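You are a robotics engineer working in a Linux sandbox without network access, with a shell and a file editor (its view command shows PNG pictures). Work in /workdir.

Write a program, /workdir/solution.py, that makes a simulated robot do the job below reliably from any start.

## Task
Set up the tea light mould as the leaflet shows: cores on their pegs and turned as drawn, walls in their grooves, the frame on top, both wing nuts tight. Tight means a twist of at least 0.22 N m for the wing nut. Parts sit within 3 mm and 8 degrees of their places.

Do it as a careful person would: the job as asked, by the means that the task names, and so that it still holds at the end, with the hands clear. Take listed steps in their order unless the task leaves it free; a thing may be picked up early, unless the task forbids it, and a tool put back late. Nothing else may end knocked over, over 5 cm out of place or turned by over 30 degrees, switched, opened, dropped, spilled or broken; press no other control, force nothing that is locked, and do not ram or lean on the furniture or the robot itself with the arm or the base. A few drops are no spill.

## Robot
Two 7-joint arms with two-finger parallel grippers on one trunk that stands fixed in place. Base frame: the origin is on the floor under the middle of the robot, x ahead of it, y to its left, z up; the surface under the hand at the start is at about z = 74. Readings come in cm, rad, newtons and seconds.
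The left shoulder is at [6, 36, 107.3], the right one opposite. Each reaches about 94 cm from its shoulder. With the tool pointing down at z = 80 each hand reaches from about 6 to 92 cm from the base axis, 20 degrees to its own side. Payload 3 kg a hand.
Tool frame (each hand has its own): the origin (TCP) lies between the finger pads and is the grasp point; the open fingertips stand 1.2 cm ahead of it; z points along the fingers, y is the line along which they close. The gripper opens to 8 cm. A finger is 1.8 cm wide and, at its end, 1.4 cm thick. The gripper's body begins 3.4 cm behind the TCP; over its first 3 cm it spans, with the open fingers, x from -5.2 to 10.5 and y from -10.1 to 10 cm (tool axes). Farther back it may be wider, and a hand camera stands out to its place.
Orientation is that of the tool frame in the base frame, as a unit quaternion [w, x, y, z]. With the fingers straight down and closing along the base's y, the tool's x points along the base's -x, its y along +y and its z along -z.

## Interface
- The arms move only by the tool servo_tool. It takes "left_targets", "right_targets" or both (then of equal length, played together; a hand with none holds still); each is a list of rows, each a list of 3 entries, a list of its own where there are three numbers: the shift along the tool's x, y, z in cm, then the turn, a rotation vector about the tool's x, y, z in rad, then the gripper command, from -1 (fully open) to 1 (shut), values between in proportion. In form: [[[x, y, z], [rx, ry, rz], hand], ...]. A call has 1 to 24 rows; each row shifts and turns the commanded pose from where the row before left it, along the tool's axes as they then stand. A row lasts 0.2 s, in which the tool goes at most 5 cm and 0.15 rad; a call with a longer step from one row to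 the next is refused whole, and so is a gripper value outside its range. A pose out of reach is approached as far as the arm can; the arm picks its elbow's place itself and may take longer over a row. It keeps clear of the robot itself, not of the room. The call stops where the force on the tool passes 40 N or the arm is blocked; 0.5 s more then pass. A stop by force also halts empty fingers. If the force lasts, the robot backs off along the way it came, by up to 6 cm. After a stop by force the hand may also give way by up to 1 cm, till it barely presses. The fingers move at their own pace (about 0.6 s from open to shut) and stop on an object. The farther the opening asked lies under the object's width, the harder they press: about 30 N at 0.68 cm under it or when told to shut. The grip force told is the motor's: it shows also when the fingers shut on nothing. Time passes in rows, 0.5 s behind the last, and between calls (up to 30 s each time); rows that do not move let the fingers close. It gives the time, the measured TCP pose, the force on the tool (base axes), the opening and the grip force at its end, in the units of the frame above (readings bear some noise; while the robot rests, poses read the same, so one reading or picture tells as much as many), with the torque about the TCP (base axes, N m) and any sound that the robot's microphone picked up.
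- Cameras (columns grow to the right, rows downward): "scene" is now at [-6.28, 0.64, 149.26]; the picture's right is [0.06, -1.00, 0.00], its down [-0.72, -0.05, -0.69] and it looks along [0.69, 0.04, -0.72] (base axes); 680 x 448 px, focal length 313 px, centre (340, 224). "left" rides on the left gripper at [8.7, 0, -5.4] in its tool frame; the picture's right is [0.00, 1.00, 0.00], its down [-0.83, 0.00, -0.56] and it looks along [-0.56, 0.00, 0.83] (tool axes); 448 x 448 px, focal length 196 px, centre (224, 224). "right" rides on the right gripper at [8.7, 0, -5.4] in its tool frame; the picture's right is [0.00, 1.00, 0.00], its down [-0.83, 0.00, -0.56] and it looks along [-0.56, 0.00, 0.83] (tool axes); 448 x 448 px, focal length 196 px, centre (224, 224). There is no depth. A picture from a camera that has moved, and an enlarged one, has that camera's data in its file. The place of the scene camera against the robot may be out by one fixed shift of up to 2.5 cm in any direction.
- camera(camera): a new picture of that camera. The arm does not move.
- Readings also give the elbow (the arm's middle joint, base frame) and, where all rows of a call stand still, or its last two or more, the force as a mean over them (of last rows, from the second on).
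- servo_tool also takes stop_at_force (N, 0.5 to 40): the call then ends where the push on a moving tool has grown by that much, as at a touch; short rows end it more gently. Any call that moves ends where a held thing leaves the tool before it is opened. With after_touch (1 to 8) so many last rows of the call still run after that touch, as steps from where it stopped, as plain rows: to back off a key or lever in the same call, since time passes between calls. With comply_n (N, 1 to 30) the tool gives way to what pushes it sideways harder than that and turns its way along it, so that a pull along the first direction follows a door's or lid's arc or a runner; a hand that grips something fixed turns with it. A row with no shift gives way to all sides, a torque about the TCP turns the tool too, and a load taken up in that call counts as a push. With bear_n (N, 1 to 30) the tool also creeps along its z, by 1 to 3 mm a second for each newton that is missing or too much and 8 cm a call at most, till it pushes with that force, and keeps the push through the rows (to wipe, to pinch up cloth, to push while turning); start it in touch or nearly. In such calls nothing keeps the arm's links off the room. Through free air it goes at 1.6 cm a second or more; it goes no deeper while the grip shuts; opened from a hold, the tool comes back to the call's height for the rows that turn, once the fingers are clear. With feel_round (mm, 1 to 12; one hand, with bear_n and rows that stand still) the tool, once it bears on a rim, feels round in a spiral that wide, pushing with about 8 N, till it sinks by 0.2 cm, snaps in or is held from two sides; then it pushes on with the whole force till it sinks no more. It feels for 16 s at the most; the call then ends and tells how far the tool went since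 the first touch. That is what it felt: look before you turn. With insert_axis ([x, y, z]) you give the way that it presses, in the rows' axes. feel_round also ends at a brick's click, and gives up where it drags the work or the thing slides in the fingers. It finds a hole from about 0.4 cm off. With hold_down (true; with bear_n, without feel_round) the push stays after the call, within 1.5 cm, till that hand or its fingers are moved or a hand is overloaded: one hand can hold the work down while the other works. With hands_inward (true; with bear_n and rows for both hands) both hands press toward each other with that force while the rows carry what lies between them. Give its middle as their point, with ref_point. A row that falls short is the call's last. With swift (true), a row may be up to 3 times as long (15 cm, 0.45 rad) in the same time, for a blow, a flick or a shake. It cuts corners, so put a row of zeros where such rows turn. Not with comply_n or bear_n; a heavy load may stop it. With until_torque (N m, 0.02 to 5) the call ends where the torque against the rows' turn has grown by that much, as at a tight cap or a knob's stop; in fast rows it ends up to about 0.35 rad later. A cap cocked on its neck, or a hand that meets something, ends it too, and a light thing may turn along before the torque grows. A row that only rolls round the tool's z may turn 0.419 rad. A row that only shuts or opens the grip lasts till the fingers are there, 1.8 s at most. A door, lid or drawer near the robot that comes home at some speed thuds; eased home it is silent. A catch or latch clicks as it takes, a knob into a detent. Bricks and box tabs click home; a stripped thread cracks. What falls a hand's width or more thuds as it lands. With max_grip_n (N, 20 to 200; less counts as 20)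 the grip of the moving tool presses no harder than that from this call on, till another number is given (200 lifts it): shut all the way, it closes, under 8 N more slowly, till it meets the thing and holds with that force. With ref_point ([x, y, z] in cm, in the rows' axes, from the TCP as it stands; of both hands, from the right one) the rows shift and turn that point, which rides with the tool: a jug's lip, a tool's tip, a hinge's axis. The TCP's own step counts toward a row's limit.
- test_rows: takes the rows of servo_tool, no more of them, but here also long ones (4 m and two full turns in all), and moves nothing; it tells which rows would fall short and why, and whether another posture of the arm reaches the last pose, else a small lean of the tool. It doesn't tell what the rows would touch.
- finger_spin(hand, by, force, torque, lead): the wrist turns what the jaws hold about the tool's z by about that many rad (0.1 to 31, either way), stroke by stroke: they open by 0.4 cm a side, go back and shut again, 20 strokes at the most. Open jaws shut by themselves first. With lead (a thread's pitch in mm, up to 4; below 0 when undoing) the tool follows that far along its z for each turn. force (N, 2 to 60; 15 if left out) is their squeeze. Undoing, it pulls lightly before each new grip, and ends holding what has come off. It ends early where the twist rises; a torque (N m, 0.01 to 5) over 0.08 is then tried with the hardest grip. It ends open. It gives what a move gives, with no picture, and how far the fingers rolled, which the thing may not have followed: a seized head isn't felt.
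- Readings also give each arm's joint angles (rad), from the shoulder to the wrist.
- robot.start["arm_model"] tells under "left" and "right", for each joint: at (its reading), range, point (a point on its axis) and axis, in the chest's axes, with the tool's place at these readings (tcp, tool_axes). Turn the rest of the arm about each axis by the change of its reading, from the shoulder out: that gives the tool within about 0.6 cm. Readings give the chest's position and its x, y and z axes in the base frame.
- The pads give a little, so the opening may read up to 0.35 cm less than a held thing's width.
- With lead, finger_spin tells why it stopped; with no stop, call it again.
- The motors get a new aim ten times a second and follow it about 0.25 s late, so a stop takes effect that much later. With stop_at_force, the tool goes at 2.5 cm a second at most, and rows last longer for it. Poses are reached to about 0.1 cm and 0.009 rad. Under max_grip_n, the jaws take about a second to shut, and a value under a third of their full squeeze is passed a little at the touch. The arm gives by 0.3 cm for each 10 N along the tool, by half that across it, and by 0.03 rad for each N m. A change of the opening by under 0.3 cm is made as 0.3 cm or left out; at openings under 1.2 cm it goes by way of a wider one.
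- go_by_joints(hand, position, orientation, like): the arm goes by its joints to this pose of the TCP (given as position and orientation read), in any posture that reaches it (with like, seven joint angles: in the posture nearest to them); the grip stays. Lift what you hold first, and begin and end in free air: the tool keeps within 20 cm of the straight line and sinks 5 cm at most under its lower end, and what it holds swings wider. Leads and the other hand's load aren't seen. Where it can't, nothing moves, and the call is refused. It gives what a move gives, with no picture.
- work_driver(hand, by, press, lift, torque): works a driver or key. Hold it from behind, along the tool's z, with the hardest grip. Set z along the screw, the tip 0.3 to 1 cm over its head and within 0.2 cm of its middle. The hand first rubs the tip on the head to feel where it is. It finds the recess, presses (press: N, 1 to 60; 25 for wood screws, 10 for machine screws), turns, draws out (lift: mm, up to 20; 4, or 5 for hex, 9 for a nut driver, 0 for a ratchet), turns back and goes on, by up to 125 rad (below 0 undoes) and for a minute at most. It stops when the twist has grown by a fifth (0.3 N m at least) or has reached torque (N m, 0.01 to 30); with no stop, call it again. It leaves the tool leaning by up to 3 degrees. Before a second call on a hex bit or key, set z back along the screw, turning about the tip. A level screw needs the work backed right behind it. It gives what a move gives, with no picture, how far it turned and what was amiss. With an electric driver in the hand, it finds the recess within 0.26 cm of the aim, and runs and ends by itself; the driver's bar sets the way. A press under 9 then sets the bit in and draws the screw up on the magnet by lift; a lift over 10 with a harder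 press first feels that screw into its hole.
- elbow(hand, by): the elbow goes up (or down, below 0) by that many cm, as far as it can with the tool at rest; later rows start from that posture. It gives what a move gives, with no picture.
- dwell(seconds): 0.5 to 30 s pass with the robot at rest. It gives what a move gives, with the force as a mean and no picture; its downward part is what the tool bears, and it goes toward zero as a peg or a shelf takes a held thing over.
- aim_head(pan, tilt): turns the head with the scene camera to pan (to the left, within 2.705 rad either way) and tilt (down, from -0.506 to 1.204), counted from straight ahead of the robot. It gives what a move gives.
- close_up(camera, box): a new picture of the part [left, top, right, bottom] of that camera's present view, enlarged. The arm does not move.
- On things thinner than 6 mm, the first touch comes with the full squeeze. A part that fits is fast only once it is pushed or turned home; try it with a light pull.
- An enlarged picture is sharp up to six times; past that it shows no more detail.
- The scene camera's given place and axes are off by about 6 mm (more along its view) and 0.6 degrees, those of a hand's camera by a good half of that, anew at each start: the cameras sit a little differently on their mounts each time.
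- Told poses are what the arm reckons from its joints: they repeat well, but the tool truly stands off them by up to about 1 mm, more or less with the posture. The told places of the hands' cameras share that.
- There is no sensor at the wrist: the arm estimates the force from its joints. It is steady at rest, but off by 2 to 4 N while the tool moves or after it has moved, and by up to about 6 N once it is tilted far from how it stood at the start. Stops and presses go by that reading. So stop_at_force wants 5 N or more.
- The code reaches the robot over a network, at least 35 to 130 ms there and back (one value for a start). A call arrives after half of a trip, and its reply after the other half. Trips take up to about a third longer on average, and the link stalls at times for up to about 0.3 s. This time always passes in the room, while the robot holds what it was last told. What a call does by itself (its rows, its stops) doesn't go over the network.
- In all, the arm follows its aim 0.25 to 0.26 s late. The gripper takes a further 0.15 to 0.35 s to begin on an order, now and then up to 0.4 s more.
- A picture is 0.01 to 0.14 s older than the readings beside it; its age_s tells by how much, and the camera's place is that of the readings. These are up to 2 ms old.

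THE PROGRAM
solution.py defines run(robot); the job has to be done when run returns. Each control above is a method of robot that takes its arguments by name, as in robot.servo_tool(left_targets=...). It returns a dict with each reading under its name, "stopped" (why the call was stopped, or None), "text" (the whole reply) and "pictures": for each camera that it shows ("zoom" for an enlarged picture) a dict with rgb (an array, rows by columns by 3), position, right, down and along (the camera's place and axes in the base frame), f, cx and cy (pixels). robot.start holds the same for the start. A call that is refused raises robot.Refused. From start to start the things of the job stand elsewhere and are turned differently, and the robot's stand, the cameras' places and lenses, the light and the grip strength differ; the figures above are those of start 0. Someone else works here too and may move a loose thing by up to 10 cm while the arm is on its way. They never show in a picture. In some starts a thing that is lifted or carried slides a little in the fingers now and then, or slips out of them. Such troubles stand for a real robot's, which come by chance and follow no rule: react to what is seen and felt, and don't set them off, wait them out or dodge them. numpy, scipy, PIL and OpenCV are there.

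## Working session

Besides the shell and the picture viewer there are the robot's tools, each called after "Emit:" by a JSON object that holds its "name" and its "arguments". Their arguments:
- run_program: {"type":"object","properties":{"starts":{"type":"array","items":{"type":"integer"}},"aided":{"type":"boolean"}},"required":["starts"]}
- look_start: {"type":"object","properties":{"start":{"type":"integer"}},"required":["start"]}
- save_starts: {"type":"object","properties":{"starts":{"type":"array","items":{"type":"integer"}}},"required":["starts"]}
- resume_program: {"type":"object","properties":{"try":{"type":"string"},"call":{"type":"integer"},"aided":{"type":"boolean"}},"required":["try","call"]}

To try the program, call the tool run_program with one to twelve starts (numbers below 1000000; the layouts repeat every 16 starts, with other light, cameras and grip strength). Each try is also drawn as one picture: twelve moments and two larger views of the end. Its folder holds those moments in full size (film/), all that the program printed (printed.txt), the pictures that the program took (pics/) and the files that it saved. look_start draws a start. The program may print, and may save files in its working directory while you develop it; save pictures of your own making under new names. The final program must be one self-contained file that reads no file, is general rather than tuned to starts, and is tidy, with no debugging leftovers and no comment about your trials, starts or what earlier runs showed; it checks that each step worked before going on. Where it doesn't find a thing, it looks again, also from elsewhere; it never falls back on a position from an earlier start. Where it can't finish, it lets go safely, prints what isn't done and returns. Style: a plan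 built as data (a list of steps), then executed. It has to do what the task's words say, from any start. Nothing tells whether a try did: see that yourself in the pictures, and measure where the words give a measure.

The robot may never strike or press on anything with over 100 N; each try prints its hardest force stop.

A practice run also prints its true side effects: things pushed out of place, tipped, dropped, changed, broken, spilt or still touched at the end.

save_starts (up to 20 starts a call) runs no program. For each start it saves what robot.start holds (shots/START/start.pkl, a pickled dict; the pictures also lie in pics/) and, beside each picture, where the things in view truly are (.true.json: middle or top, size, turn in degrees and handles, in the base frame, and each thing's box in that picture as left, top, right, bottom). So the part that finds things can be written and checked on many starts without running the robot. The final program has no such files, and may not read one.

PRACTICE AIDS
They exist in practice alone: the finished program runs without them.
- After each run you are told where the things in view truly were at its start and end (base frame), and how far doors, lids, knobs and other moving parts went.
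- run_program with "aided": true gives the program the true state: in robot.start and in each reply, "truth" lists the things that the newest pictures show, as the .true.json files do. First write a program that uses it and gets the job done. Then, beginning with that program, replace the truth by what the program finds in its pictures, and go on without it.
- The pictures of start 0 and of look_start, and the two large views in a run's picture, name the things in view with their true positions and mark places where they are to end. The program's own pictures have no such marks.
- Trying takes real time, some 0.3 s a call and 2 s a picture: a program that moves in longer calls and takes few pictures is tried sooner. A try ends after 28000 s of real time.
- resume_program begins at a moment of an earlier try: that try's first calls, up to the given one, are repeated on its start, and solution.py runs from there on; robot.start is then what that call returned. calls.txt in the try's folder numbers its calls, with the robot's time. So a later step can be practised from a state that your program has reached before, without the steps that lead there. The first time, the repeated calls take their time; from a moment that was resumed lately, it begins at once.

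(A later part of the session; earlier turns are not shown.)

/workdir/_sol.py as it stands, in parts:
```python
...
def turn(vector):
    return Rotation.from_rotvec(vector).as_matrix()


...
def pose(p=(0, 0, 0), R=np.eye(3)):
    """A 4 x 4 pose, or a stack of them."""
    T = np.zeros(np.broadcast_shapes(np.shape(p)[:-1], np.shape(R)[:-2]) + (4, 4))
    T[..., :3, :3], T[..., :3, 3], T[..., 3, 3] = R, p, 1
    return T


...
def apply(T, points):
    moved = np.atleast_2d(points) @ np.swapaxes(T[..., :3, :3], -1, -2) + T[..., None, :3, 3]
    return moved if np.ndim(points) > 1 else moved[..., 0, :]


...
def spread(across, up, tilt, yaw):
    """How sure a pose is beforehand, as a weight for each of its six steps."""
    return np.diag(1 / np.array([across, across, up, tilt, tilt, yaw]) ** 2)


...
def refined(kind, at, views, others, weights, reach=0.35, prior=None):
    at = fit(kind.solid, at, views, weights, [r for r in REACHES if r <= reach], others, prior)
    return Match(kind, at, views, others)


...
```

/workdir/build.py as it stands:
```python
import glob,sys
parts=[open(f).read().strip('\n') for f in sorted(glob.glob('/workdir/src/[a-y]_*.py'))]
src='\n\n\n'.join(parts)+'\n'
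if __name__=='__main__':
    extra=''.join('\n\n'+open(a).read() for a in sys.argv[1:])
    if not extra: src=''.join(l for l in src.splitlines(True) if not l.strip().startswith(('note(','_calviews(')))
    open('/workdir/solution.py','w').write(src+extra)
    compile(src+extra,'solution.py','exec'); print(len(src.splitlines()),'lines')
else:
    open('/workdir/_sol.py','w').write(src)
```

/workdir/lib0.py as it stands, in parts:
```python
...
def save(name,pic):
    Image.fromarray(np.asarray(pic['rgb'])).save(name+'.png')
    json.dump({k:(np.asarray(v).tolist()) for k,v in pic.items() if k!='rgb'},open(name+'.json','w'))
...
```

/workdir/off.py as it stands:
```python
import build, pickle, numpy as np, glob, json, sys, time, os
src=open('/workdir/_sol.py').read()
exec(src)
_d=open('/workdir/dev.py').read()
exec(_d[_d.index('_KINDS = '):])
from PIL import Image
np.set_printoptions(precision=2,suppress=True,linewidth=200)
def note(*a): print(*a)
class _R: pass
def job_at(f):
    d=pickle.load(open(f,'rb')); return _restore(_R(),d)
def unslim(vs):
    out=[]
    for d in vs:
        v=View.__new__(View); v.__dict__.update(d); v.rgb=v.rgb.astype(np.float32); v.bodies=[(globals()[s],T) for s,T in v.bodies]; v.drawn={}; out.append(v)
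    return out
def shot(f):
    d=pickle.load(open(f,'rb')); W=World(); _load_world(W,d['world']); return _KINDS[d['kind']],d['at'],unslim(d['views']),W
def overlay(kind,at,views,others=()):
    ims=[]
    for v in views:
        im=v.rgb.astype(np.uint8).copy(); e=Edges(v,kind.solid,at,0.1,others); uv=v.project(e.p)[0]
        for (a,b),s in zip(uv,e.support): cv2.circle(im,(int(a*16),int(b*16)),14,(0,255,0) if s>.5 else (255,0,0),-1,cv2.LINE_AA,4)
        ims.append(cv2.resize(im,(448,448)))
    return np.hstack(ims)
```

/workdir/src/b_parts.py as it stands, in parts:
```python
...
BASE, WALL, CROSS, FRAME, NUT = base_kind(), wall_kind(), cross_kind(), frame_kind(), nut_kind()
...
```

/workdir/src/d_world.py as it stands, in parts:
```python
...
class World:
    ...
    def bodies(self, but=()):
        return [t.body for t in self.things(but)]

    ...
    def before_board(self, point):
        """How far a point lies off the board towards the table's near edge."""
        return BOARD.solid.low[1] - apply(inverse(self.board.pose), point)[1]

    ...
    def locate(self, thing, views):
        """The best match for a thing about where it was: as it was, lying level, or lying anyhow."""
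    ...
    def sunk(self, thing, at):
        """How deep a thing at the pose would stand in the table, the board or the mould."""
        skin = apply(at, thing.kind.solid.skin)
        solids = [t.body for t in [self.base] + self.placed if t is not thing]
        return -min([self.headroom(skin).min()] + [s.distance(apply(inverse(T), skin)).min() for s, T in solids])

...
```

View /tmp/m.png

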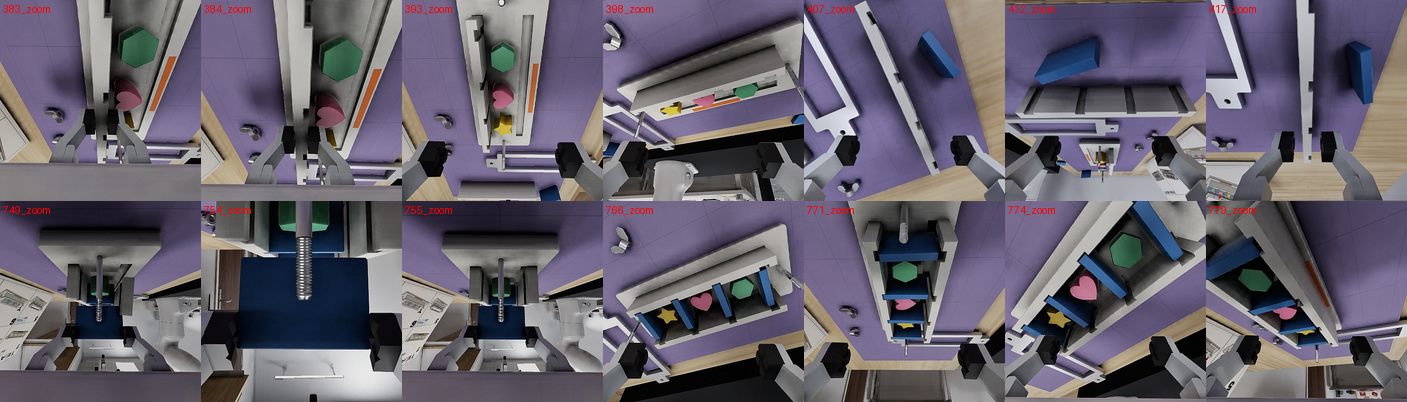

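```bash
cd /workdir && sed -n 368,386p runs/058_start710/calls.txt | tr '\n' ';'; cat > solution.py <<'EOF'
def run(robot):
    s = robot.start
    print(s.get("text", "")[:700])
    r = robot.camera(camera="scene")
    robot.camera(camera="left")
    robot.camera(camera="right")
    for t in r.get("truth", []):
        if "grooved" in str(t):
            print(str(t)[:260])
EOF
for r in 049_start518 049_start522; do echo; cat runs/$r/printed.txt | head -5; done
```

```text
368 509.5 s test_rows;369 511.7 s servo_tool;370 513.9 s servo_tool;371 515.2 s go_by_joints;372 515.2 s close_up;373 516.1 s test_rows;374 518.6 s servo_tool;375 521.0 s servo_tool;376 522.3 s go_by_joints;377 522.4 s close_up;378 523.2 s servo_tool;379 525.9 s servo_tool;380 527.3 s servo_tool;381 528.5 s servo_tool;382 529.3 s servo_tool;383 529.4 s test_rows;384 531.4 s servo_tool;385 531.5 s camera;386 531.6 s test_rows;
Trouble: the grooved wall slipped out of the fingers.
Trouble: the wing nut is not where it was.
Trouble: the wing nut is not where it was.
Trouble: the wing nut slipped out of the fingers.
Trouble: the wing nut slipped out of the fingers.

Trouble: the grooved wall slipped out of the fingers.
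Trouble: the wing nut slipped out of the fingers.
The mould is set up.
```

Emit:
{"name": "resume_program", "arguments": {"try": "058_start710", "call": 382, "aided": true}}

```text
start 710: the program ran to its end; ended at 530 s after 3 calls; force stops 0; side effects: none; picture: runs/061_start710/film.png
truly, at the start (base frame, cm): mould base middle [48.3, 3.3, 78.8], turned -89.0 degrees; star core middle [63.9, 1.6, 76.1], turned -6.0 degrees; heart core middle [57.8, 25.8, 76.1], turned -61.0 degrees; hexagon core middle [27.3, -6.9, 75.3], turned 85.0 degrees; grooved wall middle [49.8, 34.9, 77.0], turned 1.0 degrees; grooved wall middle [55.9, -27.1, 77.0], turned 172.0 degrees; cross wall middle [46.4, 40.5, 76.8], turned 109.0 degrees; cross wall middle [34.7, 38.1, 76.8], turned -48.0 degrees; cross wall middle [38.4, -31.2, 76.8], turned -69.0 degrees; cross wall middle [28.8, -14.2, 74.5], turned 6.0 degrees; clamp frame middle [36.5, 3.1, 75.3], turned -89.0 degrees; wing nut middle [61.1, 19.6, 75.5], turned -102.0 degrees; wing nut middle [59.8, 10.7, 75.5], turned 125.0 degrees; work board middle [48.3, 3.3, 74.4], turned -89.0 degrees; mould leaflet middle [78.9, 1.9, 87.3], turned -90.0 degrees
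truly, at the end (base frame, cm): mould base middle [48.4, 3.1, 78.8], turned -89.0 degrees; star core middle [48.4, 9.2, 77.7], turned -89.0 degrees; heart core middle [48.4, 3.1, 77.7], turned -89.0 degrees; hexagon core middle [48.4, -2.8, 77.7], turned 91.0 degrees; grooved wall middle [49.8, 34.8, 77.0], turned 1.0 degrees; grooved wall middle [51.4, 3.2, 78.1], turned 91.0 degrees; cross wall middle [46.4, 40.5, 76.8], turned 109.0 degrees; cross wall middle [34.7, 38.1, 76.8], turned -48.0 degrees; cross wall middle [38.4, -31.2, 76.8], turned -69.0 degrees; cross wall middle [28.8, -14.2, 74.5], turned 6.0 degrees; clamp frame middle [39.2, 24.1, 75.3], turned 0.0 degrees; wing nut middle [61.1, 19.6, 75.5], turned -102.0 degrees; wing nut middle [59.8, 10.7, 75.5], turned 125.0 degrees; work board middle [48.3, 3.3, 74.4], turned -89.0 degrees; mould leaflet middle [78.9, 1.9, 87.3], turned -90.0 degrees
time: 529.3
left_position: [49.69, 34.91, 82.15]
left_orientation: [0.001, -0.009, 1.0, 0.0]
left_force: [-0.1, 0.1, 0.8]
left_ft_torque: [-0.04, 0.1, 0.19]
left_finger_gap: 0.0
left_grasp_force: 26.4
left_joint angles: [0.047, 0.209, -0.021, 2.602, 0.014, 0.33, 0.031]
left_elbow: [20.62, 35.48, 136.51]
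right_position: [46.04, -39.98, 112.03]
right_orientation: [0.0, -0.001, 1.0, -0.002]
right_force: [-0.2, 0.1, -1.1]
right_ft_torque: [-0.32, 0.03, 0.02]
right_finger_gap: 8.0
right_grasp_force: 0.1
right_joint angles: [-0.124, -0.482, 0.023, 2.429, 0.007, 1.194, -0.106]
right_elbow: [-1.3, -34.9, 139.09]
left joints allow a turn about the tool's z of: [4.538, -2.793]
chest position: [0.01, -
{'name': 'grooved wall', 'centre': [49.8, 34.8, 77.0], 'size': [21.0, 1.2, 4.5], 'yaw': 1.0, 'tilt': 0, 'foot_top_z': [74.8, 79.3]}
{'name': 'grooved wall', 'centre': [51.4, 3.2, 78.1], 'size': [21.0, 1.2, 4.5], 'yaw': 91.0, 'tilt': 0, 'foot_top_z': [75.9, 80.4]}
```

```bash
cd /workdir && cp solution.py /tmp/probe.py && cp final_v5.py solution.py; ls runs | tail -2; ls runs/061*/pics
```

```text
060_start705
061_start710
424_scene.json
424_scene.png
425_left.json
425_left.png
426_right.json
426_right.png
```

```bash
cd /workdir && cat > solution.py <<'EOF'
def run(robot):
    s = robot.start
    print(s.get("stopped"), s.get("text", "")[:420])
EOF
grep -n -A10 "    def shut" src/e_arm.py; grep -n -A14 "    def set_gap" src/e_arm.py
```

```text
247:    def shut(self):
248-        self.set_gap(0, max_grip_n=GRIP_FORCE)
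249-
250-    # ------------------------------------------------------------ looking
251-
252-    def view(self, about=None, radius=0.0):
253-        """The hand camera's picture, or its enlarged part that shows a ball."""
254-        if about is None:
255-            picture = self.call("camera", camera=self.side)["pictures"][self.side]
256-        else:
257-            local = apply(inverse(self.tool @ CAMERA @ self.mount), about)
242:    def set_gap(self, gap, **options):
243-        self.opening = min(gap, FULL_GAP)
244-        still = [[[0, 0, 0], [0, 0, 0], self.order]] * 3
245-        self.call("servo_tool", **{self.side + "_targets": still}, **options)
246-
247-    def shut(self):
248-        self.set_gap(0, max_grip_n=GRIP_FORCE)
249-
250-    # ------------------------------------------------------------ looking
251-
252-    def view(self, about=None, radius=0.0):
253-        """The hand camera's picture, or its enlarged part that shows a ball."""
254-        if about is None:
255-            picture = self.call("camera", camera=self.side)["pictures"][self.side]
256-        else:
```

Emit:
{"name": "resume_program", "arguments": {"try": "058_start710", "call": 381}}

```text
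start 710: the program ran to its end; ended at 529 s after 0 calls; force stops 0; side effects: none; picture: runs/062_start710/film.png
truly, at the start (base frame, cm): mould base middle [48.3, 3.3, 78.8], turned -89.0 degrees; star core middle [63.9, 1.6, 76.1], turned -6.0 degrees; heart core middle [57.8, 25.8, 76.1], turned -61.0 degrees; hexagon core middle [27.3, -6.9, 75.3], turned 85.0 degrees; grooved wall middle [49.8, 34.9, 77.0], turned 1.0 degrees; grooved wall middle [55.9, -27.1, 77.0], turned 172.0 degrees; cross wall middle [46.4, 40.5, 76.8], turned 109.0 degrees; cross wall middle [34.7, 38.1, 76.8], turned -48.0 degrees; cross wall middle [38.4, -31.2, 76.8], turned -69.0 degrees; cross wall middle [28.8, -14.2, 74.5], turned 6.0 degrees; clamp frame middle [36.5, 3.1, 75.3], turned -89.0 degrees; wing nut middle [61.1, 19.6, 75.5], turned -102.0 degrees; wing nut middle [59.8, 10.7, 75.5], turned 125.0 degrees; work board middle [48.3, 3.3, 74.4], turned -89.0 degrees; mould leaflet middle [78.9, 1.9, 87.3], turned -90.0 degrees
truly, at the end (base frame, cm): mould base middle [48.4, 3.1, 78.8], turned -89.0 degrees; star core middle [48.4, 9.2, 77.7], turned -89.0 degrees; heart core middle [48.4, 3.1, 77.7], turned -89.0 degrees; hexagon core middle [48.4, -2.8, 77.7], turned 91.0 degrees; grooved wall middle [49.8, 34.8, 77.0], turned 1.0 degrees; grooved wall middle [51.4, 3.2, 78.1], turned 91.0 degrees; cross wall middle [46.4, 40.5, 76.8], turned 109.0 degrees; cross wall middle [34.7, 38.1, 76.8], turned -48.0 degrees; cross wall middle [38.4, -31.2, 76.8], turned -69.0 degrees; cross wall middle [28.8, -14.2, 74.5], turned 6.0 degrees; clamp frame middle [39.2, 24.1, 75.3], turned 0.0 degrees; wing nut middle [61.1, 19.6, 75.5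], turned -102.0 degrees; wing nut middle [59.8, 10.7, 75.5], turned 125.0 degrees; work board middle [48.3, 3.3, 74.4], turned -89.0 degrees; mould leaflet middle [78.9, 1.9, 87.3], turned -90.0 degrees
stopped in row 3 (left hand): the held thing left the tool; the commanded pose is now the measured one time: 528.5
left_position: [49.69, 34.9, 81.12]
left_orientation: [0.001, -0.009, 1.0, 0.0]
left_force: [0.1, 0.3, 1.1]
left_ft_torque: [-0.14, 0.07, 0.17]
left_finger_gap: 0.0
left_grasp_force: 26.4
left_joint angles: [0.047, 0.243, -0.019, 2.597, 0.016, 0.302, 0.031]
left_elbow: [21.62, 35.38, 136.01]
right_position: [46.03, -39.97, 112.02]
right_orientation: [0.0, -0.001, 1.0, -0.002]
right_force: [-0.3, 0.5, -0.8
```

```bash
cd /workdir && cp solution.py /tmp/probe.py && cp final_v5.py solution.py
```

```text
(no output)
```

```bash
cd /workdir && grep -n -i "stopped\|def call\|Arm.call\|_call" dev.py dev_run.py | head; cat dev_run.py | head -50
```

```text
dev.py:59:_call = Arm.call
dev.py:61:    q0 = self.joints; r = _call(self, name, **k)
dev.py:66:    if r.get('stopped') and 'as much as was asked' not in r['stopped']: note('  STOP', name, r['stopped'][:(300 if 'limit' in r['stopped'] else 90)], *([self.tool[:3, 3], self.joints, r[self.side + '_elbow'], r[self.side + '_force']] if 'sank' not in r['stopped'] else []))
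dev.py:70:Arm.call = _c
dev.py:72:_CALLS = [0]
dev.py:79:            _CALLS[0] += 1; return f(**k)
dev.py:88:    d = dict(world=_wstate(W), start={k: v for k, v in job.robot.start.items() if k != 'truth'}, readings={k: v for k, v in job.arms[0].readings.items() if k not in ('pictures', 'truth')}, calls=_CALLS[0], surveys=job.surveys,
dev.py:91:    _pickle.dump(d, open('cp%d.pkl' % _CALLS[0], 'wb')); return _CALLS[0]
dev.py:93:    robot.__dict__['start'] = d['start']; job = globals().get('_Job', Job)(robot); job.stock_taken = job.scene = True; job.in_reach = bool(d["fitted"]); job.arms[0].readings.update(d['readings']); _load_world(job.world, d['world']); _CALLS[0] = d['calls']; job.surveys = d['surveys']
dev.py:100:def _calviews(arm, views): _keep('cal_%s_%d.jpg' % (arm.side, _CALLS[0]), kind='mould base', at=None, views=_slim(views), truth=_TRUTH.get('last'))
_run, _Job = run, Job
def _adv(cls):
    f = cls.advance
    def g(self, job):
        note('STEP', self.words, 'cp', _checkpoint(job)); return f(self, job)
    cls.advance = g
_adv(Fit); _adv(Tighten); _adv(Reach)
_wrap(Job, 'suspect', lambda j, r, t: note('TROUBLE', t, '@', ' '.join(f.name for f in _tb.extract_tb(t.__traceback__)[1:] if f.name not in 'g advance'), 'call', _CALLS[0]))
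_lf = World.locate_fitted
def _lfit(self, step, thing, views):
    m = _lf(self, step, thing, views); ok = m.edges > step.proof and step.accepts(self, m.pose)
    d = difference(m.pose @ pose(step.kind.pivot), self.base.pose @ step.place @ pose(step.kind.pivot))
    f = _overlay('fit', step.kind, m.pose, views, self.bodies([thing])) if not ok or m.edges < 0.55 else ''
    if f: _keep(f, kind=step.kind.name, at=thing.pose, views=_slim(views))
    note('  check', step.words[:14], 'e%.2f' % m.edges, d[:3], '%.2f' % mismatch(step.kind, m.pose, self.base.pose @ step.place), '' if ok else 'BAD', f); return m
World.locate_fitted = _lfit
def run(robot):
    global Job
    r = _Counting(robot)
    if 'CPS' in globals():
        CP = min(CPS.items(), key=lambda kv: np.abs(np.array(kv[0][:6]) - np.r_[robot.start['left_position'], robot.start['right_position']]).sum() + 0.01 * abs(kv[0][6] - robot.start['time']))[1]
        Job = lambda _: globals().get('PATCH', lambda j, s: j)(_restore(r, _pickle.loads(CP)), robot.start)
    try:
        if 'HOOK' in globals(): HOOK(r)
        _run(r)
        j = _JOB[-1]; note('END', len(j.fitted), j.tight, 'calls', _CALLS[0], 'sim', j.arms[0].readings['time'])
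    except Exception:
        note('CRASH', _tb.format_exc()[-900:])
```

```bash
cd /workdir && grep -h -o -E "STOP [a-z_]+ .{0,70}" runs/0[4-6]*/log.txt | sed -E 's/[0-9]+(\.[0-9]+)?/N/g' | sort | uniq -c | sort -rn | head -12; grep -l -E "STOP.*(40 N|passed|overload|force on)" runs/*/log.txt | tail; python3 build.py dev.py dev_run.py
```

```text
     43 STOP servo_tool stopped in row N (right hand): the torque grew by the amount asked; t
     43 STOP servo_tool stopped in row N (left hand): the torque grew by the amount asked; th
     35 STOP servo_tool stopped in row N (right hand): the torque grew by the amount asked; th
     30 STOP servo_tool stopped in row N (left hand): the torque grew by the amount asked; the
     13 STOP servo_tool stopped in row N (left hand): the held thing left the tool; the comman
     12 STOP servo_tool stopped in row N (right hand): the held thing left the tool; the comma
      7 STOP servo_tool stopped in row N (left hand): it sank and bears again, or is held from
      4 STOP servo_tool stopped in row N (left hand): the held thing left the tool; the comma
      2 STOP servo_tool stopped in row N (right hand): it sank and bears again, or is held fro
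      2 STOP servo_tool stopped in row N (left hand): the force on the tool passed its limit a
      1 STOP servo_tool stopped in row N (right hand): the held thing left the tool; the comm
runs/027_start4/log.txt
runs/034_start20/log.txt
runs/051_start518/log.txt
runs/052_start608/log.txt
2663 lines
```

Emit:
{"name": "run_program", "arguments": {"starts": [705,710,518,522]}}

```text
start 705: the program ran to its end; ended at 1519 s after 1011 calls; force stops 0; side effects: none; picture: runs/063_start705/film.png
truly, at the start (base frame, cm): mould base middle [51.2, 9.9, 78.8], turned -90.0 degrees; star core middle [60.6, 5.6, 76.1], turned -142.0 degrees; heart core middle [53.3, 38.5, 76.1], turned 87.0 degrees; hexagon core middle [54.2, -33.3, 75.3], turned -141.0 degrees; grooved wall middle [38.7, 44.6, 77.0], turned -53.0 degrees; grooved wall middle [39.9, -24.5, 77.0], turned 149.0 degrees; cross wall middle [59.3, 27.3, 76.8], turned 150.0 degrees; cross wall middle [33.1, 31.4, 76.6], turned -69.0 degrees; cross wall middle [56.0, -12.8, 76.8], turned -36.0 degrees; cross wall middle [43.8, -11.6, 76.8], turned -162.0 degrees; clamp frame middle [39.4, 9.8, 75.3], turned -90.0 degrees; wing nut middle [49.1, 50.0, 75.5], turned -30.0 degrees; wing nut middle [67.4, 1.8, 75.5], turned 110.0 degrees; work board middle [51.2, 9.9, 74.4], turned -90.0 degrees; mould leaflet middle [84.7, 6.1, 87.3], turned -96.0 degrees
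truly, at the end (base frame, cm): mould base middle [51.1, 9.7, 78.8], turned -90.0 degrees; star core middle [51.3, 15.8, 77.7], turned -91.0 degrees; heart core middle [51.1, 9.8, 77.7], turned -90.0 degrees; hexagon core middle [51.1, 3.8, 77.7], turned 90.0 degrees; grooved wall middle [54.2, 9.8, 78.1], turned 90.0 degrees; grooved wall middle [48.0, 9.8, 78.1], turned -90.0 degrees; cross wall middle [51.1, 12.8, 78.4], turned -90.0 degrees; cross wall middle [51.1, 0.8, 78.4], turned -90.0 degrees; cross wall middle [51.1, 6.8, 78.4], turned 90.0 degrees; clamp frame middle [51.1, 9.8, 80.9], turned -90.0 degrees; wing nut middle [51.2, 21.6, 82.4], turned -116.0 degrees; wing nut middle [51.1, -2.2, 82.4], turned -26.0 degrees
The mould is set up.

start 710: the program ran to its end; ended at 2012 s after 1317 calls; force stops 0; side effects: none; picture: runs/063_start710/film.png
truly, at the start (base frame, cm): mould base middle [48.3, 3.3, 78.8], turned -89.0 degrees; star core middle [63.9, 1.6, 76.1], turned -6.0 degrees; heart core middle [57.8, 25.8, 76.1], turned -61.0 degrees; hexagon core middle [27.3, -6.9, 75.3], turned 85.0 degrees; grooved wall middle [49.8, 34.9, 77.0], turned 1.0 degrees; grooved wall middle [55.9, -27.1, 77.0], turned 172.0 degrees; cross wall middle [46.4, 40.5, 76.8], turned 109.0 degrees; cross wall middle [34.7, 38.1, 76.8], turned -48.0 degrees; cross wall middle [38.4, -31.2, 76.8], turned -69.0 degrees; cross wall middle [28.8, -14.2, 74.5], turned 6.0 degrees; clamp frame middle [36.5, 3.1, 75.3], turned -89.0 degrees; wing nut middle [61.1, 19.6, 75.5], turned -102.0 degrees; wing nut middle [59.8, 10.7, 75.5], turned 125.0 degrees; work board middle [48.3, 3.3, 74.4], turned -89.0 degrees; mould leaflet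 middle [78.9, 1.9, 87.3], turned -90.0 degrees
truly, at the end (base frame, cm): mould base middle [48.3, 3.2, 78.8], turned -91.0 degrees; star core middle [48.5, 9.2, 77.7], turned -91.0 degrees; heart core middle [48.3, 3.2, 77.7], turned -91.0 degrees; hexagon core middle [48.2, -2.8, 77.7], turned -91.0 degrees; grooved wall middle [45.2, 3.2, 78.1], turned -91.0 degrees; grooved wall middle [51.4, 3.2, 78.1], turned 89.0 degrees; cross wall middle [48.3, 6.2, 78.4], turned 90.0 degrees; cross wall middle [48.3, 12.2, 78.4], turned 90.0 degrees; cross wall middle [48.3, 0.2, 78.4], turned -90.0 degrees; cross wall middle [48.3, -5.8, 78.4], turned 90.0 degrees; clamp frame middle [48.3, 3.2, 80.9], turned -91.0 degrees; wing nut middle [48.2, -8.7, 82.4], turned 160.0 degrees; wing nut middle [48.4, 15.1, 82.4], turned 37.0 degrees
Trouble: the heart core slipped out of the fingers.
Trouble: the heart core slipped out of the fingers.
Trouble: the cross wall is not in its place.
Trouble: the wing nut slipped out of the fingers.
The mould is set up.

start 518: the program ran to its end; ended at 2301 s after 1357 calls; force stops 0; side effects: none; picture: runs/063_start518/film.png
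truly, at the start (base frame, cm): mould base middle [48.3, 3.3, 78.8], turned -89.0 degrees; star core middle [63.9, 1.6, 76.1], turned -6.0 degrees; heart core middle [57.8, 25.8, 76.1], turned -61.0 degrees; hexagon core middle [27.3, -6.9, 75.3], turned 85.0 degrees; grooved wall middle [49.8, 34.9, 77.0], turned 1.0 degrees; grooved wall middle [55.9, -27.1, 77.0], turned 172.0 degrees; cross wall middle [46.4, 40.5, 76.8], turned 109.0 degrees; cross wall middle [34.7, 38.1, 76.8], turned -48.0 degrees; cross wall middle [38.4, -31.2, 76.8], turned -69.0 degrees; cross wall middle [28.8, -14.2, 74.5], turned 6.0 degrees; clamp frame middle [36.5, 3.1, 75.3], turned -89.0 degrees; wing nut middle [61.1, 19.6, 75.5], turned -102.0 degrees; wing nut middle [59.8, 10.7, 75.5], turned 125.0 degrees; work board middle [48.3, 3.3, 74.4], turned -89.0 degrees; mould leaflet middle [78.9, 1.9, 87.3], turned -90.0 degrees
truly, at the end (base frame, cm): mould base middle [48.4, 3.4, 78.8], turned -89.0 degrees; star core middle [48.5, 9.4, 77.7], turned -88.0 degrees; heart core middle [48.4, 3.5, 77.7], turned -89.0 degrees; hexagon core middle [48.5, -2.5, 77.7], turned 91.0 degrees; grooved wall middle [45.3, 3.4, 78.1], turned -89.0 degrees; grooved wall middle [51.5, 3.4, 78.1], turned 91.0 degrees; cross wall middle [48.3, 6.4, 78.4], turned -89.0 degrees; cross wall middle [48.3, 12.4, 78.4], turned 91.0 degrees; cross wall middle [48.4, 0.4, 78.4], turned -89.0 degrees; cross wall middle [48.5, -5.6, 78.4], turned 91.0 degrees; clamp frame middle [27.8, 14.0, 74.9], turned -42.0 degrees; wing nut middle [61.1, 19.3, 75.5], turned -102.0 degrees; wing nut middle [59.7, 10.9, 75.5], turned 125.0 degrees
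Trouble: the clamp frame slipped out of the fingers.
Trouble: the grooved wall was not between the fingers as meant.
Trouble: the grooved wall was not between the fingers as meant.
Trouble: the grooved wall is not where it was.
Trouble: the hexagon core slipped out of the fingers.
Trouble: the cross wall slipped out of the fingers.
Trouble: the clamp frame is not where it was.
Trouble: the clamp frame is not where it was.
Trouble: the clamp frame is not where it was.
Trouble: the clamp frame is not where it was.
Trouble: the wing nut is not where it was.
Trouble: the clamp frame is not where it was.
Trouble: the clamp frame is not where it was.
Trouble: the clamp frame is not where it was.
Trouble: the clamp frame is not where it was.
Trouble: the clamp frame is not where it was.
Trouble: the clamp frame is not where it was.
Trouble: the clamp frame is not where it was.
Trouble: the clamp frame is not where it was.
Not done: frame on top; first wing nut on its stud; second wing nut on its stud; both wing nuts tight.

start 522: the program ran to its end; ended at 1870 s after 1229 calls; force stops 0; side effects: none; picture: runs/063_start522/film.png
truly, at the start (base frame, cm): mould base middle [65.8, 17.2, 78.8], turned 113.0 degrees; star core middle [51.5, -6.7, 76.1], turned 166.0 degrees; heart core middle [42.6, 38.5, 76.1], turned 46.0 degrees; hexagon core middle [57.4, -17.9, 76.1], turned 85.0 degrees; grooved wall middle [57.2, 42.8, 77.0], turned 4.0 degrees; grooved wall middle [71.0, -24.0, 77.0], turned -120.0 degrees; cross wall middle [50.3, 50.0, 76.8], turned 124.0 degrees; cross wall middle [58.7, 49.4, 76.8], turned -146.0 degrees; cross wall middle [65.5, -3.4, 76.8], turned 178.0 degrees; cross wall middle [40.0, -19.5, 76.0], turned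 -10.0 degrees; clamp frame middle [43.6, 13.3, 75.3], turned -99.0 degrees; wing nut middle [42.0, 43.5, 75.5], turned -167.0 degrees; wing nut middle [58.0, -24.3, 75.5], turned 41.0 degrees; work board middle [57.3, 11.3, 74.4], turned -86.0 degrees; mould leaflet middle [92.1, 3.7, 87.3], turned -92.0 degrees
truly, at the end (base frame, cm): mould base middle [65.6, 17.4, 78.8], turned 112.0 degrees; star core middle [67.8, 11.8, 77.7], turned 113.0 degrees; heart core middle [65.6, 17.4, 77.7], turned 113.0 degrees; hexagon core middle [63.3, 22.9, 77.7], turned -67.0 degrees; grooved wall middle [62.7, 16.2, 78.1], turned -68.0 degrees; grooved wall middle [68.5, 18.6, 78.1], turned 113.0 degrees; cross wall middle [69.1, 9.1, 78.4], turned -68.0 degrees; cross wall middle [64.4, 20.1, 78.4], turned 112.0 degrees; cross wall middle [66.8, 14.6, 78.4], turned 113.0 degrees; cross wall middle [62.1, 25.7, 78.4], turned 112.0 degrees; clamp frame middle [65.6, 17.4, 80.9], turned -68.0 degrees; wing nut middle [70.1, 6.4, 82.4], turned -92.0 degrees; wing nut middle [61.0, 28.4, 82.4], turned 54.0 degrees
Trouble: the wing nut is not where it was.
Trouble: the wing nut is not where it was.
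Trouble: the wing nut is not where it was.
Trouble: the wing nut is not where it was.
Trouble: the wing nut is not where it was.
Trouble: the wing nut is not where it was.
Trouble: the wing nut is not where it was.
The mould is set up.
```

```bash
cd /workdir && cp final_v5.py solution.py; for d in runs/063_start*; do echo "== $d"; grep -E "STOP|TROUBLE" $d/log.txt | grep -v -E "torque|sank|felt" | cut -c1-230 | head -14; done
```

```text
== runs/063_start518
 200   STOP servo_tool stopped in row 1 (left hand): the held thing left the tool; the commanded pose is now the  [31.02 14.24 81.8 ] [ 0.42  0.03  0.28  2.92 -0.06  0.19  0.03] [13.09, 30.29, 138.7] [0.5, -2.2, -0.4]
 200 TROUBLE the clamp frame slipped out of the fingers @ bring clear_away shift set_down travel cross arrives_by_legs arrives follow stretch check_load call 94
 321 TROUBLE the grooved wall was not between the fingers as meant @ bring clear_away shift pick grip call 150
 466 TROUBLE the grooved wall was not between the fingers as meant @ bring clear_away shift pick grip call 201
 550 TROUBLE the grooved wall is not where it was @ bring clear_away examine call 235
 813   STOP servo_tool stopped in row 4 (right hand): the held thing left the tool; the commanded pose is now the [34.46 -6.82 81.08] [ 0.36  0.21  0.37  2.68 -0.37  0.27 -1.46] [18.11, -28.2, 136.6] [1.8, 0.5, -0.8]
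 813 TROUBLE the hexagon core slipped out of the fingers @ bring shift pick arrives follow stretch check_load call 385
1406   STOP servo_tool stopped in row 6 (left hand): the held thing left the tool; the commanded pose is now the  [36.45 35.64 88.1 ] [-0.07 -0.25  0.06  2.9   0.16  0.68  0.18] [6.11, 35.5, 140.0] [-0.7, 1.7, -0.5]
1406 TROUBLE the cross wall slipped out of the fingers @ bring shift insert travel cross arrives_by_legs arrives follow stretch check_load call 754
1712 TROUBLE the clamp frame is not where it was @ bring examine call 929
1770 TROUBLE the clamp frame is not where it was @ catch_up inspect examine call 954
1845 TROUBLE the clamp frame is not where it was @ bring examine call 987
1938 TROUBLE the clamp frame is not where it was @ bring examine call 1031
2015 TROUBLE the wing nut is not where it was @ bring clear_away examine call 1073
== runs/063_start522
1279 TROUBLE the wing nut is not where it was @ bring examine call 782
1348 TROUBLE the wing nut is not where it was @ catch_up inspect examine call 816
1423 TROUBLE the wing nut is not where it was @ catch_up inspect examine call 852
1503 TROUBLE the wing nut is not where it was @ catch_up inspect examine call 888
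1569 TROUBLE the wing nut is not where it was @ catch_up inspect examine call 918
1623 TROUBLE the wing nut is not where it was @ catch_up inspect examine call 944
1685 TROUBLE the wing nut is not where it was @ catch_up inspect examine call 980
== runs/063_start705
== runs/063_start710
 475 TROUBLE the heart core slipped out of the fingers @ bring shift pick go arrives follow stretch check_load call 222
 579   STOP servo_tool stopped in row 1 (left hand): the held thing left the tool; the commanded pose is now the  [48.42  3.15 81.02] [ 0.47  0.43  0.17  2.28 -0.14  0.41 -0.81] [23.7, 25.38, 132.59] [0.2, 1.7, 1.3]
 579 TROUBLE the heart core slipped out of the fingers @ bring shift insert go arrives follow stretch check_load call 283
1251 TROUBLE the cross wall is not in its place @ catch_up inspect call 704
1685   STOP servo_tool stopped in row 4 (left hand): the held thing left the tool; the commanded pose is now the  [58.4  26.07 82.25] [ 0.2   0.49 -0.07  2.04  0.33  0.93 -2.86] [27.9, 32.33, 131.2] [-0.5, 1.1, 2.3]
1685 TROUBLE the wing nut slipped out of the fingers @ bring shift set_down travel cross arrives_by_legs arrives follow stretch check_load call 976
```

```bash
cd /workdir && md5sum solution.py final_v5.py; grep -E "check|parts|clamp" runs/063_start518/log.txt | grep -v "^ *[0-9]*   check" | cut -c1-200 | sed -n '1,44p'; grep "check.*cross" runs/063_start705/log.txt | tail -4; ls runs/063_start705/film
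```

```text
58228fbc57040c4bd0d036a893ca0dab  solution.py
58228fbc57040c4bd0d036a893ca0dab  final_v5.py
  59 parts star(64.1,1.6) hear(57.8,26.0) hexa(27.1,-7.1) cros(46.3,40.5) cros(34.6,38.0) cros(38.3,-31.8) cros(28.9,-14.4) clam(36.6,2.9) groo(56.0,-27.4) groo(49.8,34.9) wing(59.9,10.8) wing(61.2,19
 156 parts star(64.1,1.5) hear(57.9,25.8) hexa(27.7,-7.0) cros(29.0,-14.3) cros(46.4,40.5) cros(34.7,38.1) cros(38.6,-31.4) clam(36.6,3.1) groo(49.9,34.8) groo(56.1,-27.2) wing(59.9,10.7) wing(61.3,19
 178     o003_loc_clamp e0.89 c0.55 [36.63  3.1  75.3 ] moved [0.01 0.05 0.07] up [0. 0. 1.] off level 0.00
 185     o004_tr_clamp e0.94 c0.63 [ 0.    0.04 -0.  ] [-0.1 -0.   0. ]
 193     o005_tr_clamp e0.93 c0.52 [0.03 0.11 0.11] [-0.1 -0.   0. ]
 200 TROUBLE the clamp frame slipped out of the fingers @ bring clear_away shift set_down travel cross arrives_by_legs arrives follow stretch check_load call 94
 227 parts star(64.1,1.5) hear(57.9,25.8) hexa(27.7,-7.0) cros(34.7,38.1) cros(38.6,-31.4) cros(46.4,40.5) cros(29.0,-14.3) clam(47.2,35.1) groo(56.1,-27.2) groo(48.4,0.0) wing(61.3,19.6) wing(59.9,10
 357 parts groo(49.3,2.1) star(64.1,1.5) hear(57.9,25.8) hexa(27.7,-7.0) cros(38.6,-31.4) cros(29.0,-14.3) cros(34.7,38.1) cros(46.4,40.5) clam(28.0,13.6) groo(56.1,-27.2) wing(61.3,19.6) wing(59.9,10
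 506 parts groo(50.2,1.9) star(64.1,1.5) hear(57.9,25.8) hexa(27.7,-7.0) cros(29.0,-14.3) cros(34.7,38.1) cros(46.4,40.5) cros(38.6,-31.4) clam(28.0,13.6) groo(56.1,-27.2) wing(61.3,19.6) wing(59.9,10
 588 parts star(64.1,1.5) hear(57.9,25.8) hexa(27.7,-7.0) cros(34.7,38.1) cros(38.6,-31.4) cros(46.4,40.5) cros(29.0,-14.3) clam(28.0,13.6) groo(56.1,-27.2) groo(49.9,34.8) wing(59.9,10.7) wing(61.3,1
 813 TROUBLE the hexagon core slipped out of the fingers @ bring shift pick arrives follow stretch check_load call 385
 864 parts hexa(33.0,-6.8) cros(29.0,-14.3) cros(34.7,38.1) cros(38.6,-31.4) cros(46.4,40.5) clam(28.0,13.6) groo(49.9,34.8) groo(56.1,-27.2) wing(61.3,19.6) wing(59.9,10.7)
1406 TROUBLE the cross wall slipped out of the fingers @ bring shift insert travel cross arrives_by_legs arrives follow stretch check_load call 754
1441 parts cros(28.9,-14.2) cros(36.0,36.4) clam(28.0,13.6) wing(61.3,19.6) wing(59.9,10.7)
1696     o143_loc_clamp e0.51 c0.60 [28.15 13.55 75.06] moved [ 0.12 -0.08  0.46] up [-0.03  0.01  1.  ] off level 0.99
1712     o144_loc_clamp e0.53 c0.61 [28.15 13.55 75.07] moved [0.01 0.   0.01] up [-0.04  0.02  1.  ] off level 1.13
1712 TROUBLE the clamp frame is not where it was @ bring examine call 929
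1747 parts clam(52.8,-7.2) wing(61.3,19.6) wing(59.9,10.7)
1770     o146_loc_clamp e0.25 c0.32 [49.9  -9.06 80.64] moved [-2.87 -1.9   2.17] up [0.   0.01 1.  ] off level 5.36
1770 TROUBLE the clamp frame is not where it was @ catch_up inspect examine call 954
1812 parts clam(28.1,13.6) wing(61.3,19.6) wing(59.9,10.7)
1845     o155_loc_clamp e0.37 c0.56 [27.43 13.77 75.06] moved [-0.64  0.15  0.46] up [-0.04 -0.04  1.  ] off level 1.22
1845 TROUBLE the clamp frame is not where it was @ bring examine call 987
1891 parts clam(21.1,16.1) wing(61.3,19.6) wing(59.9,10.7)
1925     o164_loc_clamp e0.42 c0.62 [21.82 15.2  78.04] moved [ 0.75 -0.92  0.39] up [ 0.03  1.   -0.01] off level 0.78
1938     o165_loc_clamp e0.32 c0.55 [22.73 16.07 77.68] moved [ 0.91  0.87 -0.36] up [ 0.  1. -0.] off level 0.01
1938 TROUBLE the clamp frame is not where it was @ bring examine call 1031
1977 parts clam(62.9,23.5) wing(59.9,10.7) wing(47.9,13.9)
2047 parts clam(18.5,18.2) wing(61.2,19.3) wing(59.9,10.7)
2072     o178_loc_clamp e0.39 c0.92 [17.91 17.92 77.45] moved [-0.58 -0.3  -0.12] up [ 0.02  0.84 -0.54] off level 2.24
2081     o179_loc_clamp e0.30 c0.89 [17.84 19.96 81.01] moved [-0.07  2.04  3.55] up [-0.35  0.9  -0.27] off level 8.42
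2081 TROUBLE the clamp frame is not where it was @ bring examine call 1111
2121 parts clam(28.2,17.6) wing(61.2,19.3) wing(59.9,10.7)
2148     o188_loc_clamp e0.54 c0.71 [27.97 13.74 75.45] moved [-0.2  -3.88 -3.13] up [-0.1   0.06  0.99] off level 2.43
2164     o189_loc_clamp e0.54 c0.65 [27.95 13.75 75.38] moved [-0.03  0.01 -0.07] up [-0.08  0.08  0.99] off level 2.28
2164 TROUBLE the clamp frame is not where it was @ bring examine call 1154
2196 parts clam(52.6,12.4) wing(61.2,19.3) wing(59.9,10.7)
2219     o191_loc_clamp e0.34 c0.30 [51.49 15.33 79.96] moved [-1.15  2.92  1.48] up [ 0.03  1.   -0.04] off level 1.89
2219 TROUBLE the clamp frame is not where it was @ catch_up inspect examine call 1181
2258 parts clam(20.4,24.6) wing(61.2,19.3) wing(59.9,10.7)
2288     o200_loc_clamp e0.28 c0.66 [21.28 24.01 77.68] moved [ 0.85 -0.63  0.04] up [-0.  1.  0.] off level 0.00
2288 TROUBLE the clamp frame is not where it was @ bring examine call 1212
2329 parts clam(22.1,15.1) wing(61.2,19.3) wing(59.9,10.7)
2358     o209_loc_clamp e0.44 c0.59 [22.91 14.22 77.68] moved [ 0.82 -0.93  0.01] up [-0.  1. -0.] off level 0.00
 994   check second cross w e0.84 [-0.07 -0.07  0.03] 0.13  
 994   check third cross wa e0.87 [-0.09 -0.05 -0.02] 0.13  
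 994   check first cross wa e0.84 [-0.01 -0.01 -0.07] 0.08  
 994   check fourth cross w e0.83 [ 0.02 -0.01 -0.06] 0.08  
00_0s.png
01_56s.png
02_106s.png
03_176s.png
04_250s.png
05_383s.png
06_526s.png
07_807s.png
08_946s.png
09_1105s.png
10_1362s.png
11_1519s.png
```

```bash
cd /workdir && python3 - <<'EOF'
import glob,os
from PIL import Image
a=Image.open('runs/063_start518/o144_loc_clamp.jpg'); print(a.size)
b=Image.open('runs/063_start518/o188_loc_clamp.jpg')
fs=sorted(glob.glob('runs/063_start705/pics/*zoom.png'),key=lambda f:int(os.path.basename(f).split('_')[0]))[-2:]
W=Image.new('RGB',(1344,896))
W.paste(a.resize((896,448)),(0,0)); W.paste(b.resize((896,448)),(0,448))
for k,f in enumerate(fs): W.paste(Image.open(f).convert('RGB').resize((448,448)),(896,448*k))
W.save('/tmp/m.png')
EOF
```

```text
(896, 448)
```

View /tmp/m.png

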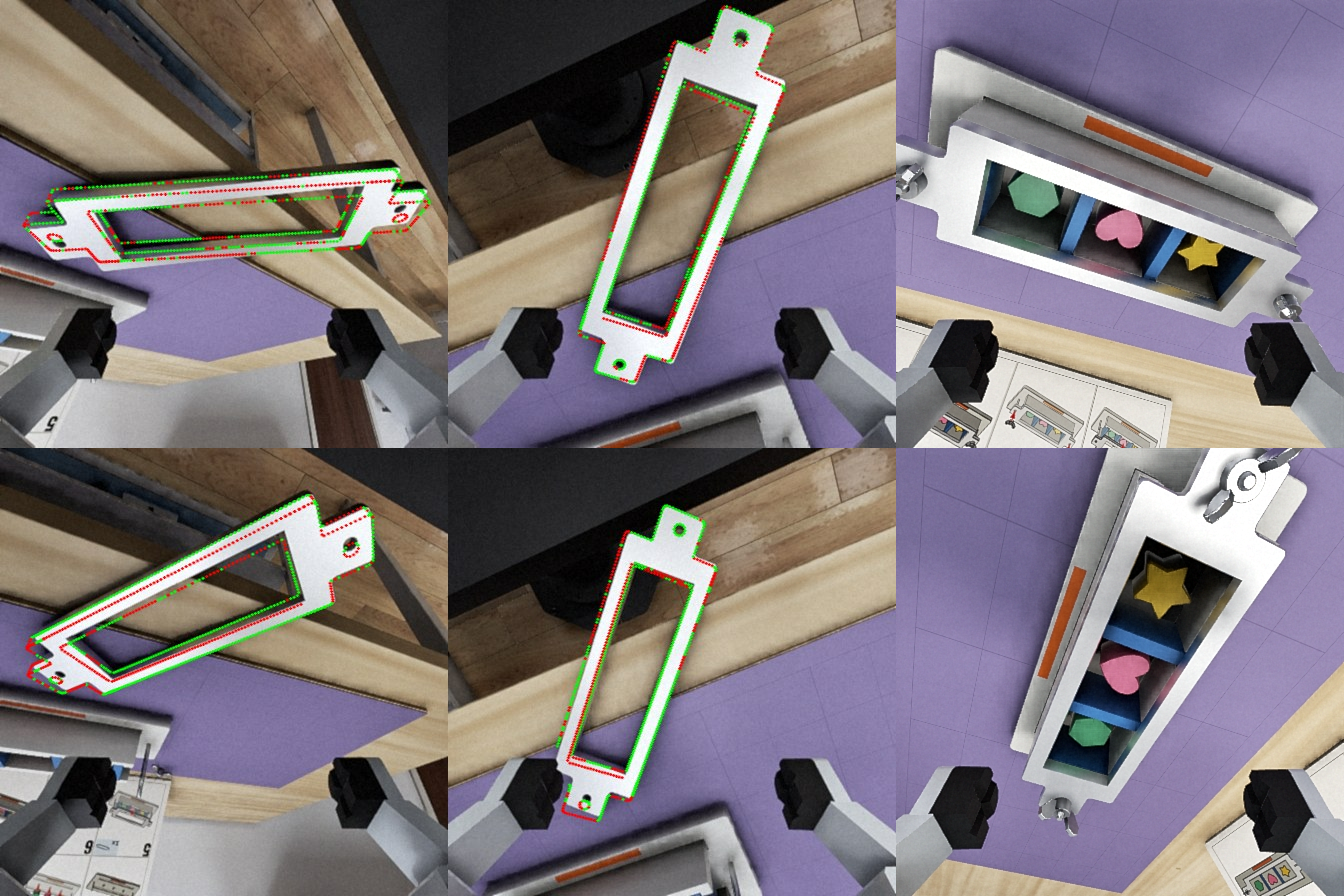

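```bash
cd /workdir && grep -n -A13 "def headroom" src/d_world.py; grep -n -A10 "def sunk" src/d_world.py; grep -n -A6 "def before_board" src/d_world.py; grep -n "sunk(" src/*.py | cut -c1-140; cat > /tmp/r518.py <<'EOF'
from off import *
for f in ('o143','o144','o155','o188','o189'):
    kind,at,views,W=shot(f'runs/063_start518/{f}_loc_clamp.pkl')
    th=[t for t in W.loose if t.kind is FRAME][0]; others=W.bodies([th])
    best=None
    if 0 or len(sys.argv)<2:
      for p in (-0.12,-0.06,0,0.06,0.12):
        for r in (-0.1,0,0.1):
            T=pose((27.9,13.8,74.9),turn(np.radians(-42)*Z)@turn((r,p,0)))@pose(-FRAME.pivot)
            m=refined(FRAME,T,views,others,spread(2,1,.5,1))
            if best is None or m.edges>best.edges: best=m
      print(f,'true e%.2f'%best.edges,apply(best.pose,FRAME.pivot),best.pose[:3,2],'sunk %.2f'%W.sunk(th,best.pose), 'before', W.before_board(apply(best.pose,FRAME.pivot)))
    th.pose=at; t=time.time(); m=W.locate(th,views); print('  locate e%.2f'%m.edges,apply(m.pose,FRAME.pivot),m.pose[:3,2],'%.0fs'%(time.time()-t))
EOF
PYTHONPATH=.:$PYTHONPATH python3 /tmp/r518.py 2>&1 | cut -c1-200 | tail -12
```

```text
61:    def headroom(self, points):
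62-        """How far the points stay from the table, the board and the side wall."""
63-        board = np.maximum(points[..., 2] - BOARD_TOP, -self.inset(points))
64-        return np.minimum(np.minimum(board, points[..., 2] - TABLE_TOP), points[..., 1] - self.wall_y)
65-
66-    def find_board(self, views):
67-        spots = lattice(45, 70, 0, step=1.0) + (60, 0, BOARD_TOP)
68-        purple = sum(v.sample(v.mask("purple"), spots).astype(int) for v in views)
69-        purple = (purple > 0.5 * sum(v.shows(spots).astype(int) for v in views)).reshape(91, 141)
70-        _, labels, sizes, _ = cv2.connectedComponentsWithStats(purple.astype(np.uint8))
71-        if len(sizes) < 2 or sizes[1:, 4].max() < 600:
72-            return False
73-        spots = spots[labels.ravel() == 1 + sizes[1:, 4].argmax(), :2]
74-        (x, y), (a, b), angle = cv2.minAreaRect(spots.astype(np.float32))
209:    def sunk(self, thing, at):
210-        """How deep a thing at the pose would stand in the table, the board or the mould."""
211-        skin = apply(at, thing.kind.solid.skin)
212-        solids = [t.body for t in [self.base] + self.placed if t is not thing]
213-        return -min([self.headroom(skin).min()] + [s.distance(apply(inverse(T), skin)).min() for s, T in solids])
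214-
215-    def laid(self, kind, at):
216-        """The nearest pose in which the kind lies level on the board or the table."""
217-        ups = np.array([v[:3, :3] @ R[2] for R in kind.rests for v in kind.alike]) @ at[:3, :3].T
218-        up, pivot = ups[ups[:, 2].argmax()], apply(at, kind.pivot)
219-        return kind.lying(swing(up, Z) @ at[:3, :3], *pivot[:2], self.floor(pivot))
54:    def before_board(self, point):
55-        """How far a point lies off the board towards the table's near edge."""
56-        return BOARD.solid.low[1] - apply(inverse(self.board.pose), point)[1]
57-
58-    def floor(self, points, grow=0.0):
59-        return np.where(self.inset(points) > -grow, BOARD_TOP, TABLE_TOP)
60-
src/d_world.py:170:            return max(matches, key=lambda m: m.score - max(0, self.sunk(thing, m.pose) - 0.25))
src/d_world.py:177:        if match.score < 0.62 or self.sunk(thing, match.pose) > 0.25:
src/d_world.py:209:    def sunk(self, thing, at):
src/f_planner.py:403:            if (meets[0] or world.sunk(thing, after.pose) > world.sunk(thing, thing.pose) + 0.1
o143 true e0.88 [27.87 13.87 74.9 ] [-0.13 -0.    0.99] sunk 0.97 before 3.445731093756354
  locate e0.51 [28.15 13.55 75.06] [-0.02  0.03  1.  ] 5s
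o144 true e0.87 [27.86 13.9  74.91] [-0.13  0.    0.99] sunk 0.98 before 3.4636633219761563
  locate e0.53 [28.15 13.55 75.07] [-0.02  0.04  1.  ] 5s
o155 true e0.87 [27.9  13.95 74.89] [-0.12  0.    0.99] sunk 0.97 before 3.4198110631027134
  locate e0.37 [27.43 13.77 75.06] [-0.05 -0.    1.  ] 5s
o188 true e0.89 [27.88 13.87 74.92] [-0.13 -0.    0.99] sunk 0.93 before 3.4398028376061482
  locate e0.53 [27.8  13.89 75.43] [-0.03  0.11  0.99] 4s
o189 true e0.87 [27.88 13.86 74.9 ] [-0.13 -0.    0.99] sunk 0.97 before 3.4403291294267397
  locate e0.55 [27.92 13.77 75.38] [-0.    0.12  0.99] 5s
```

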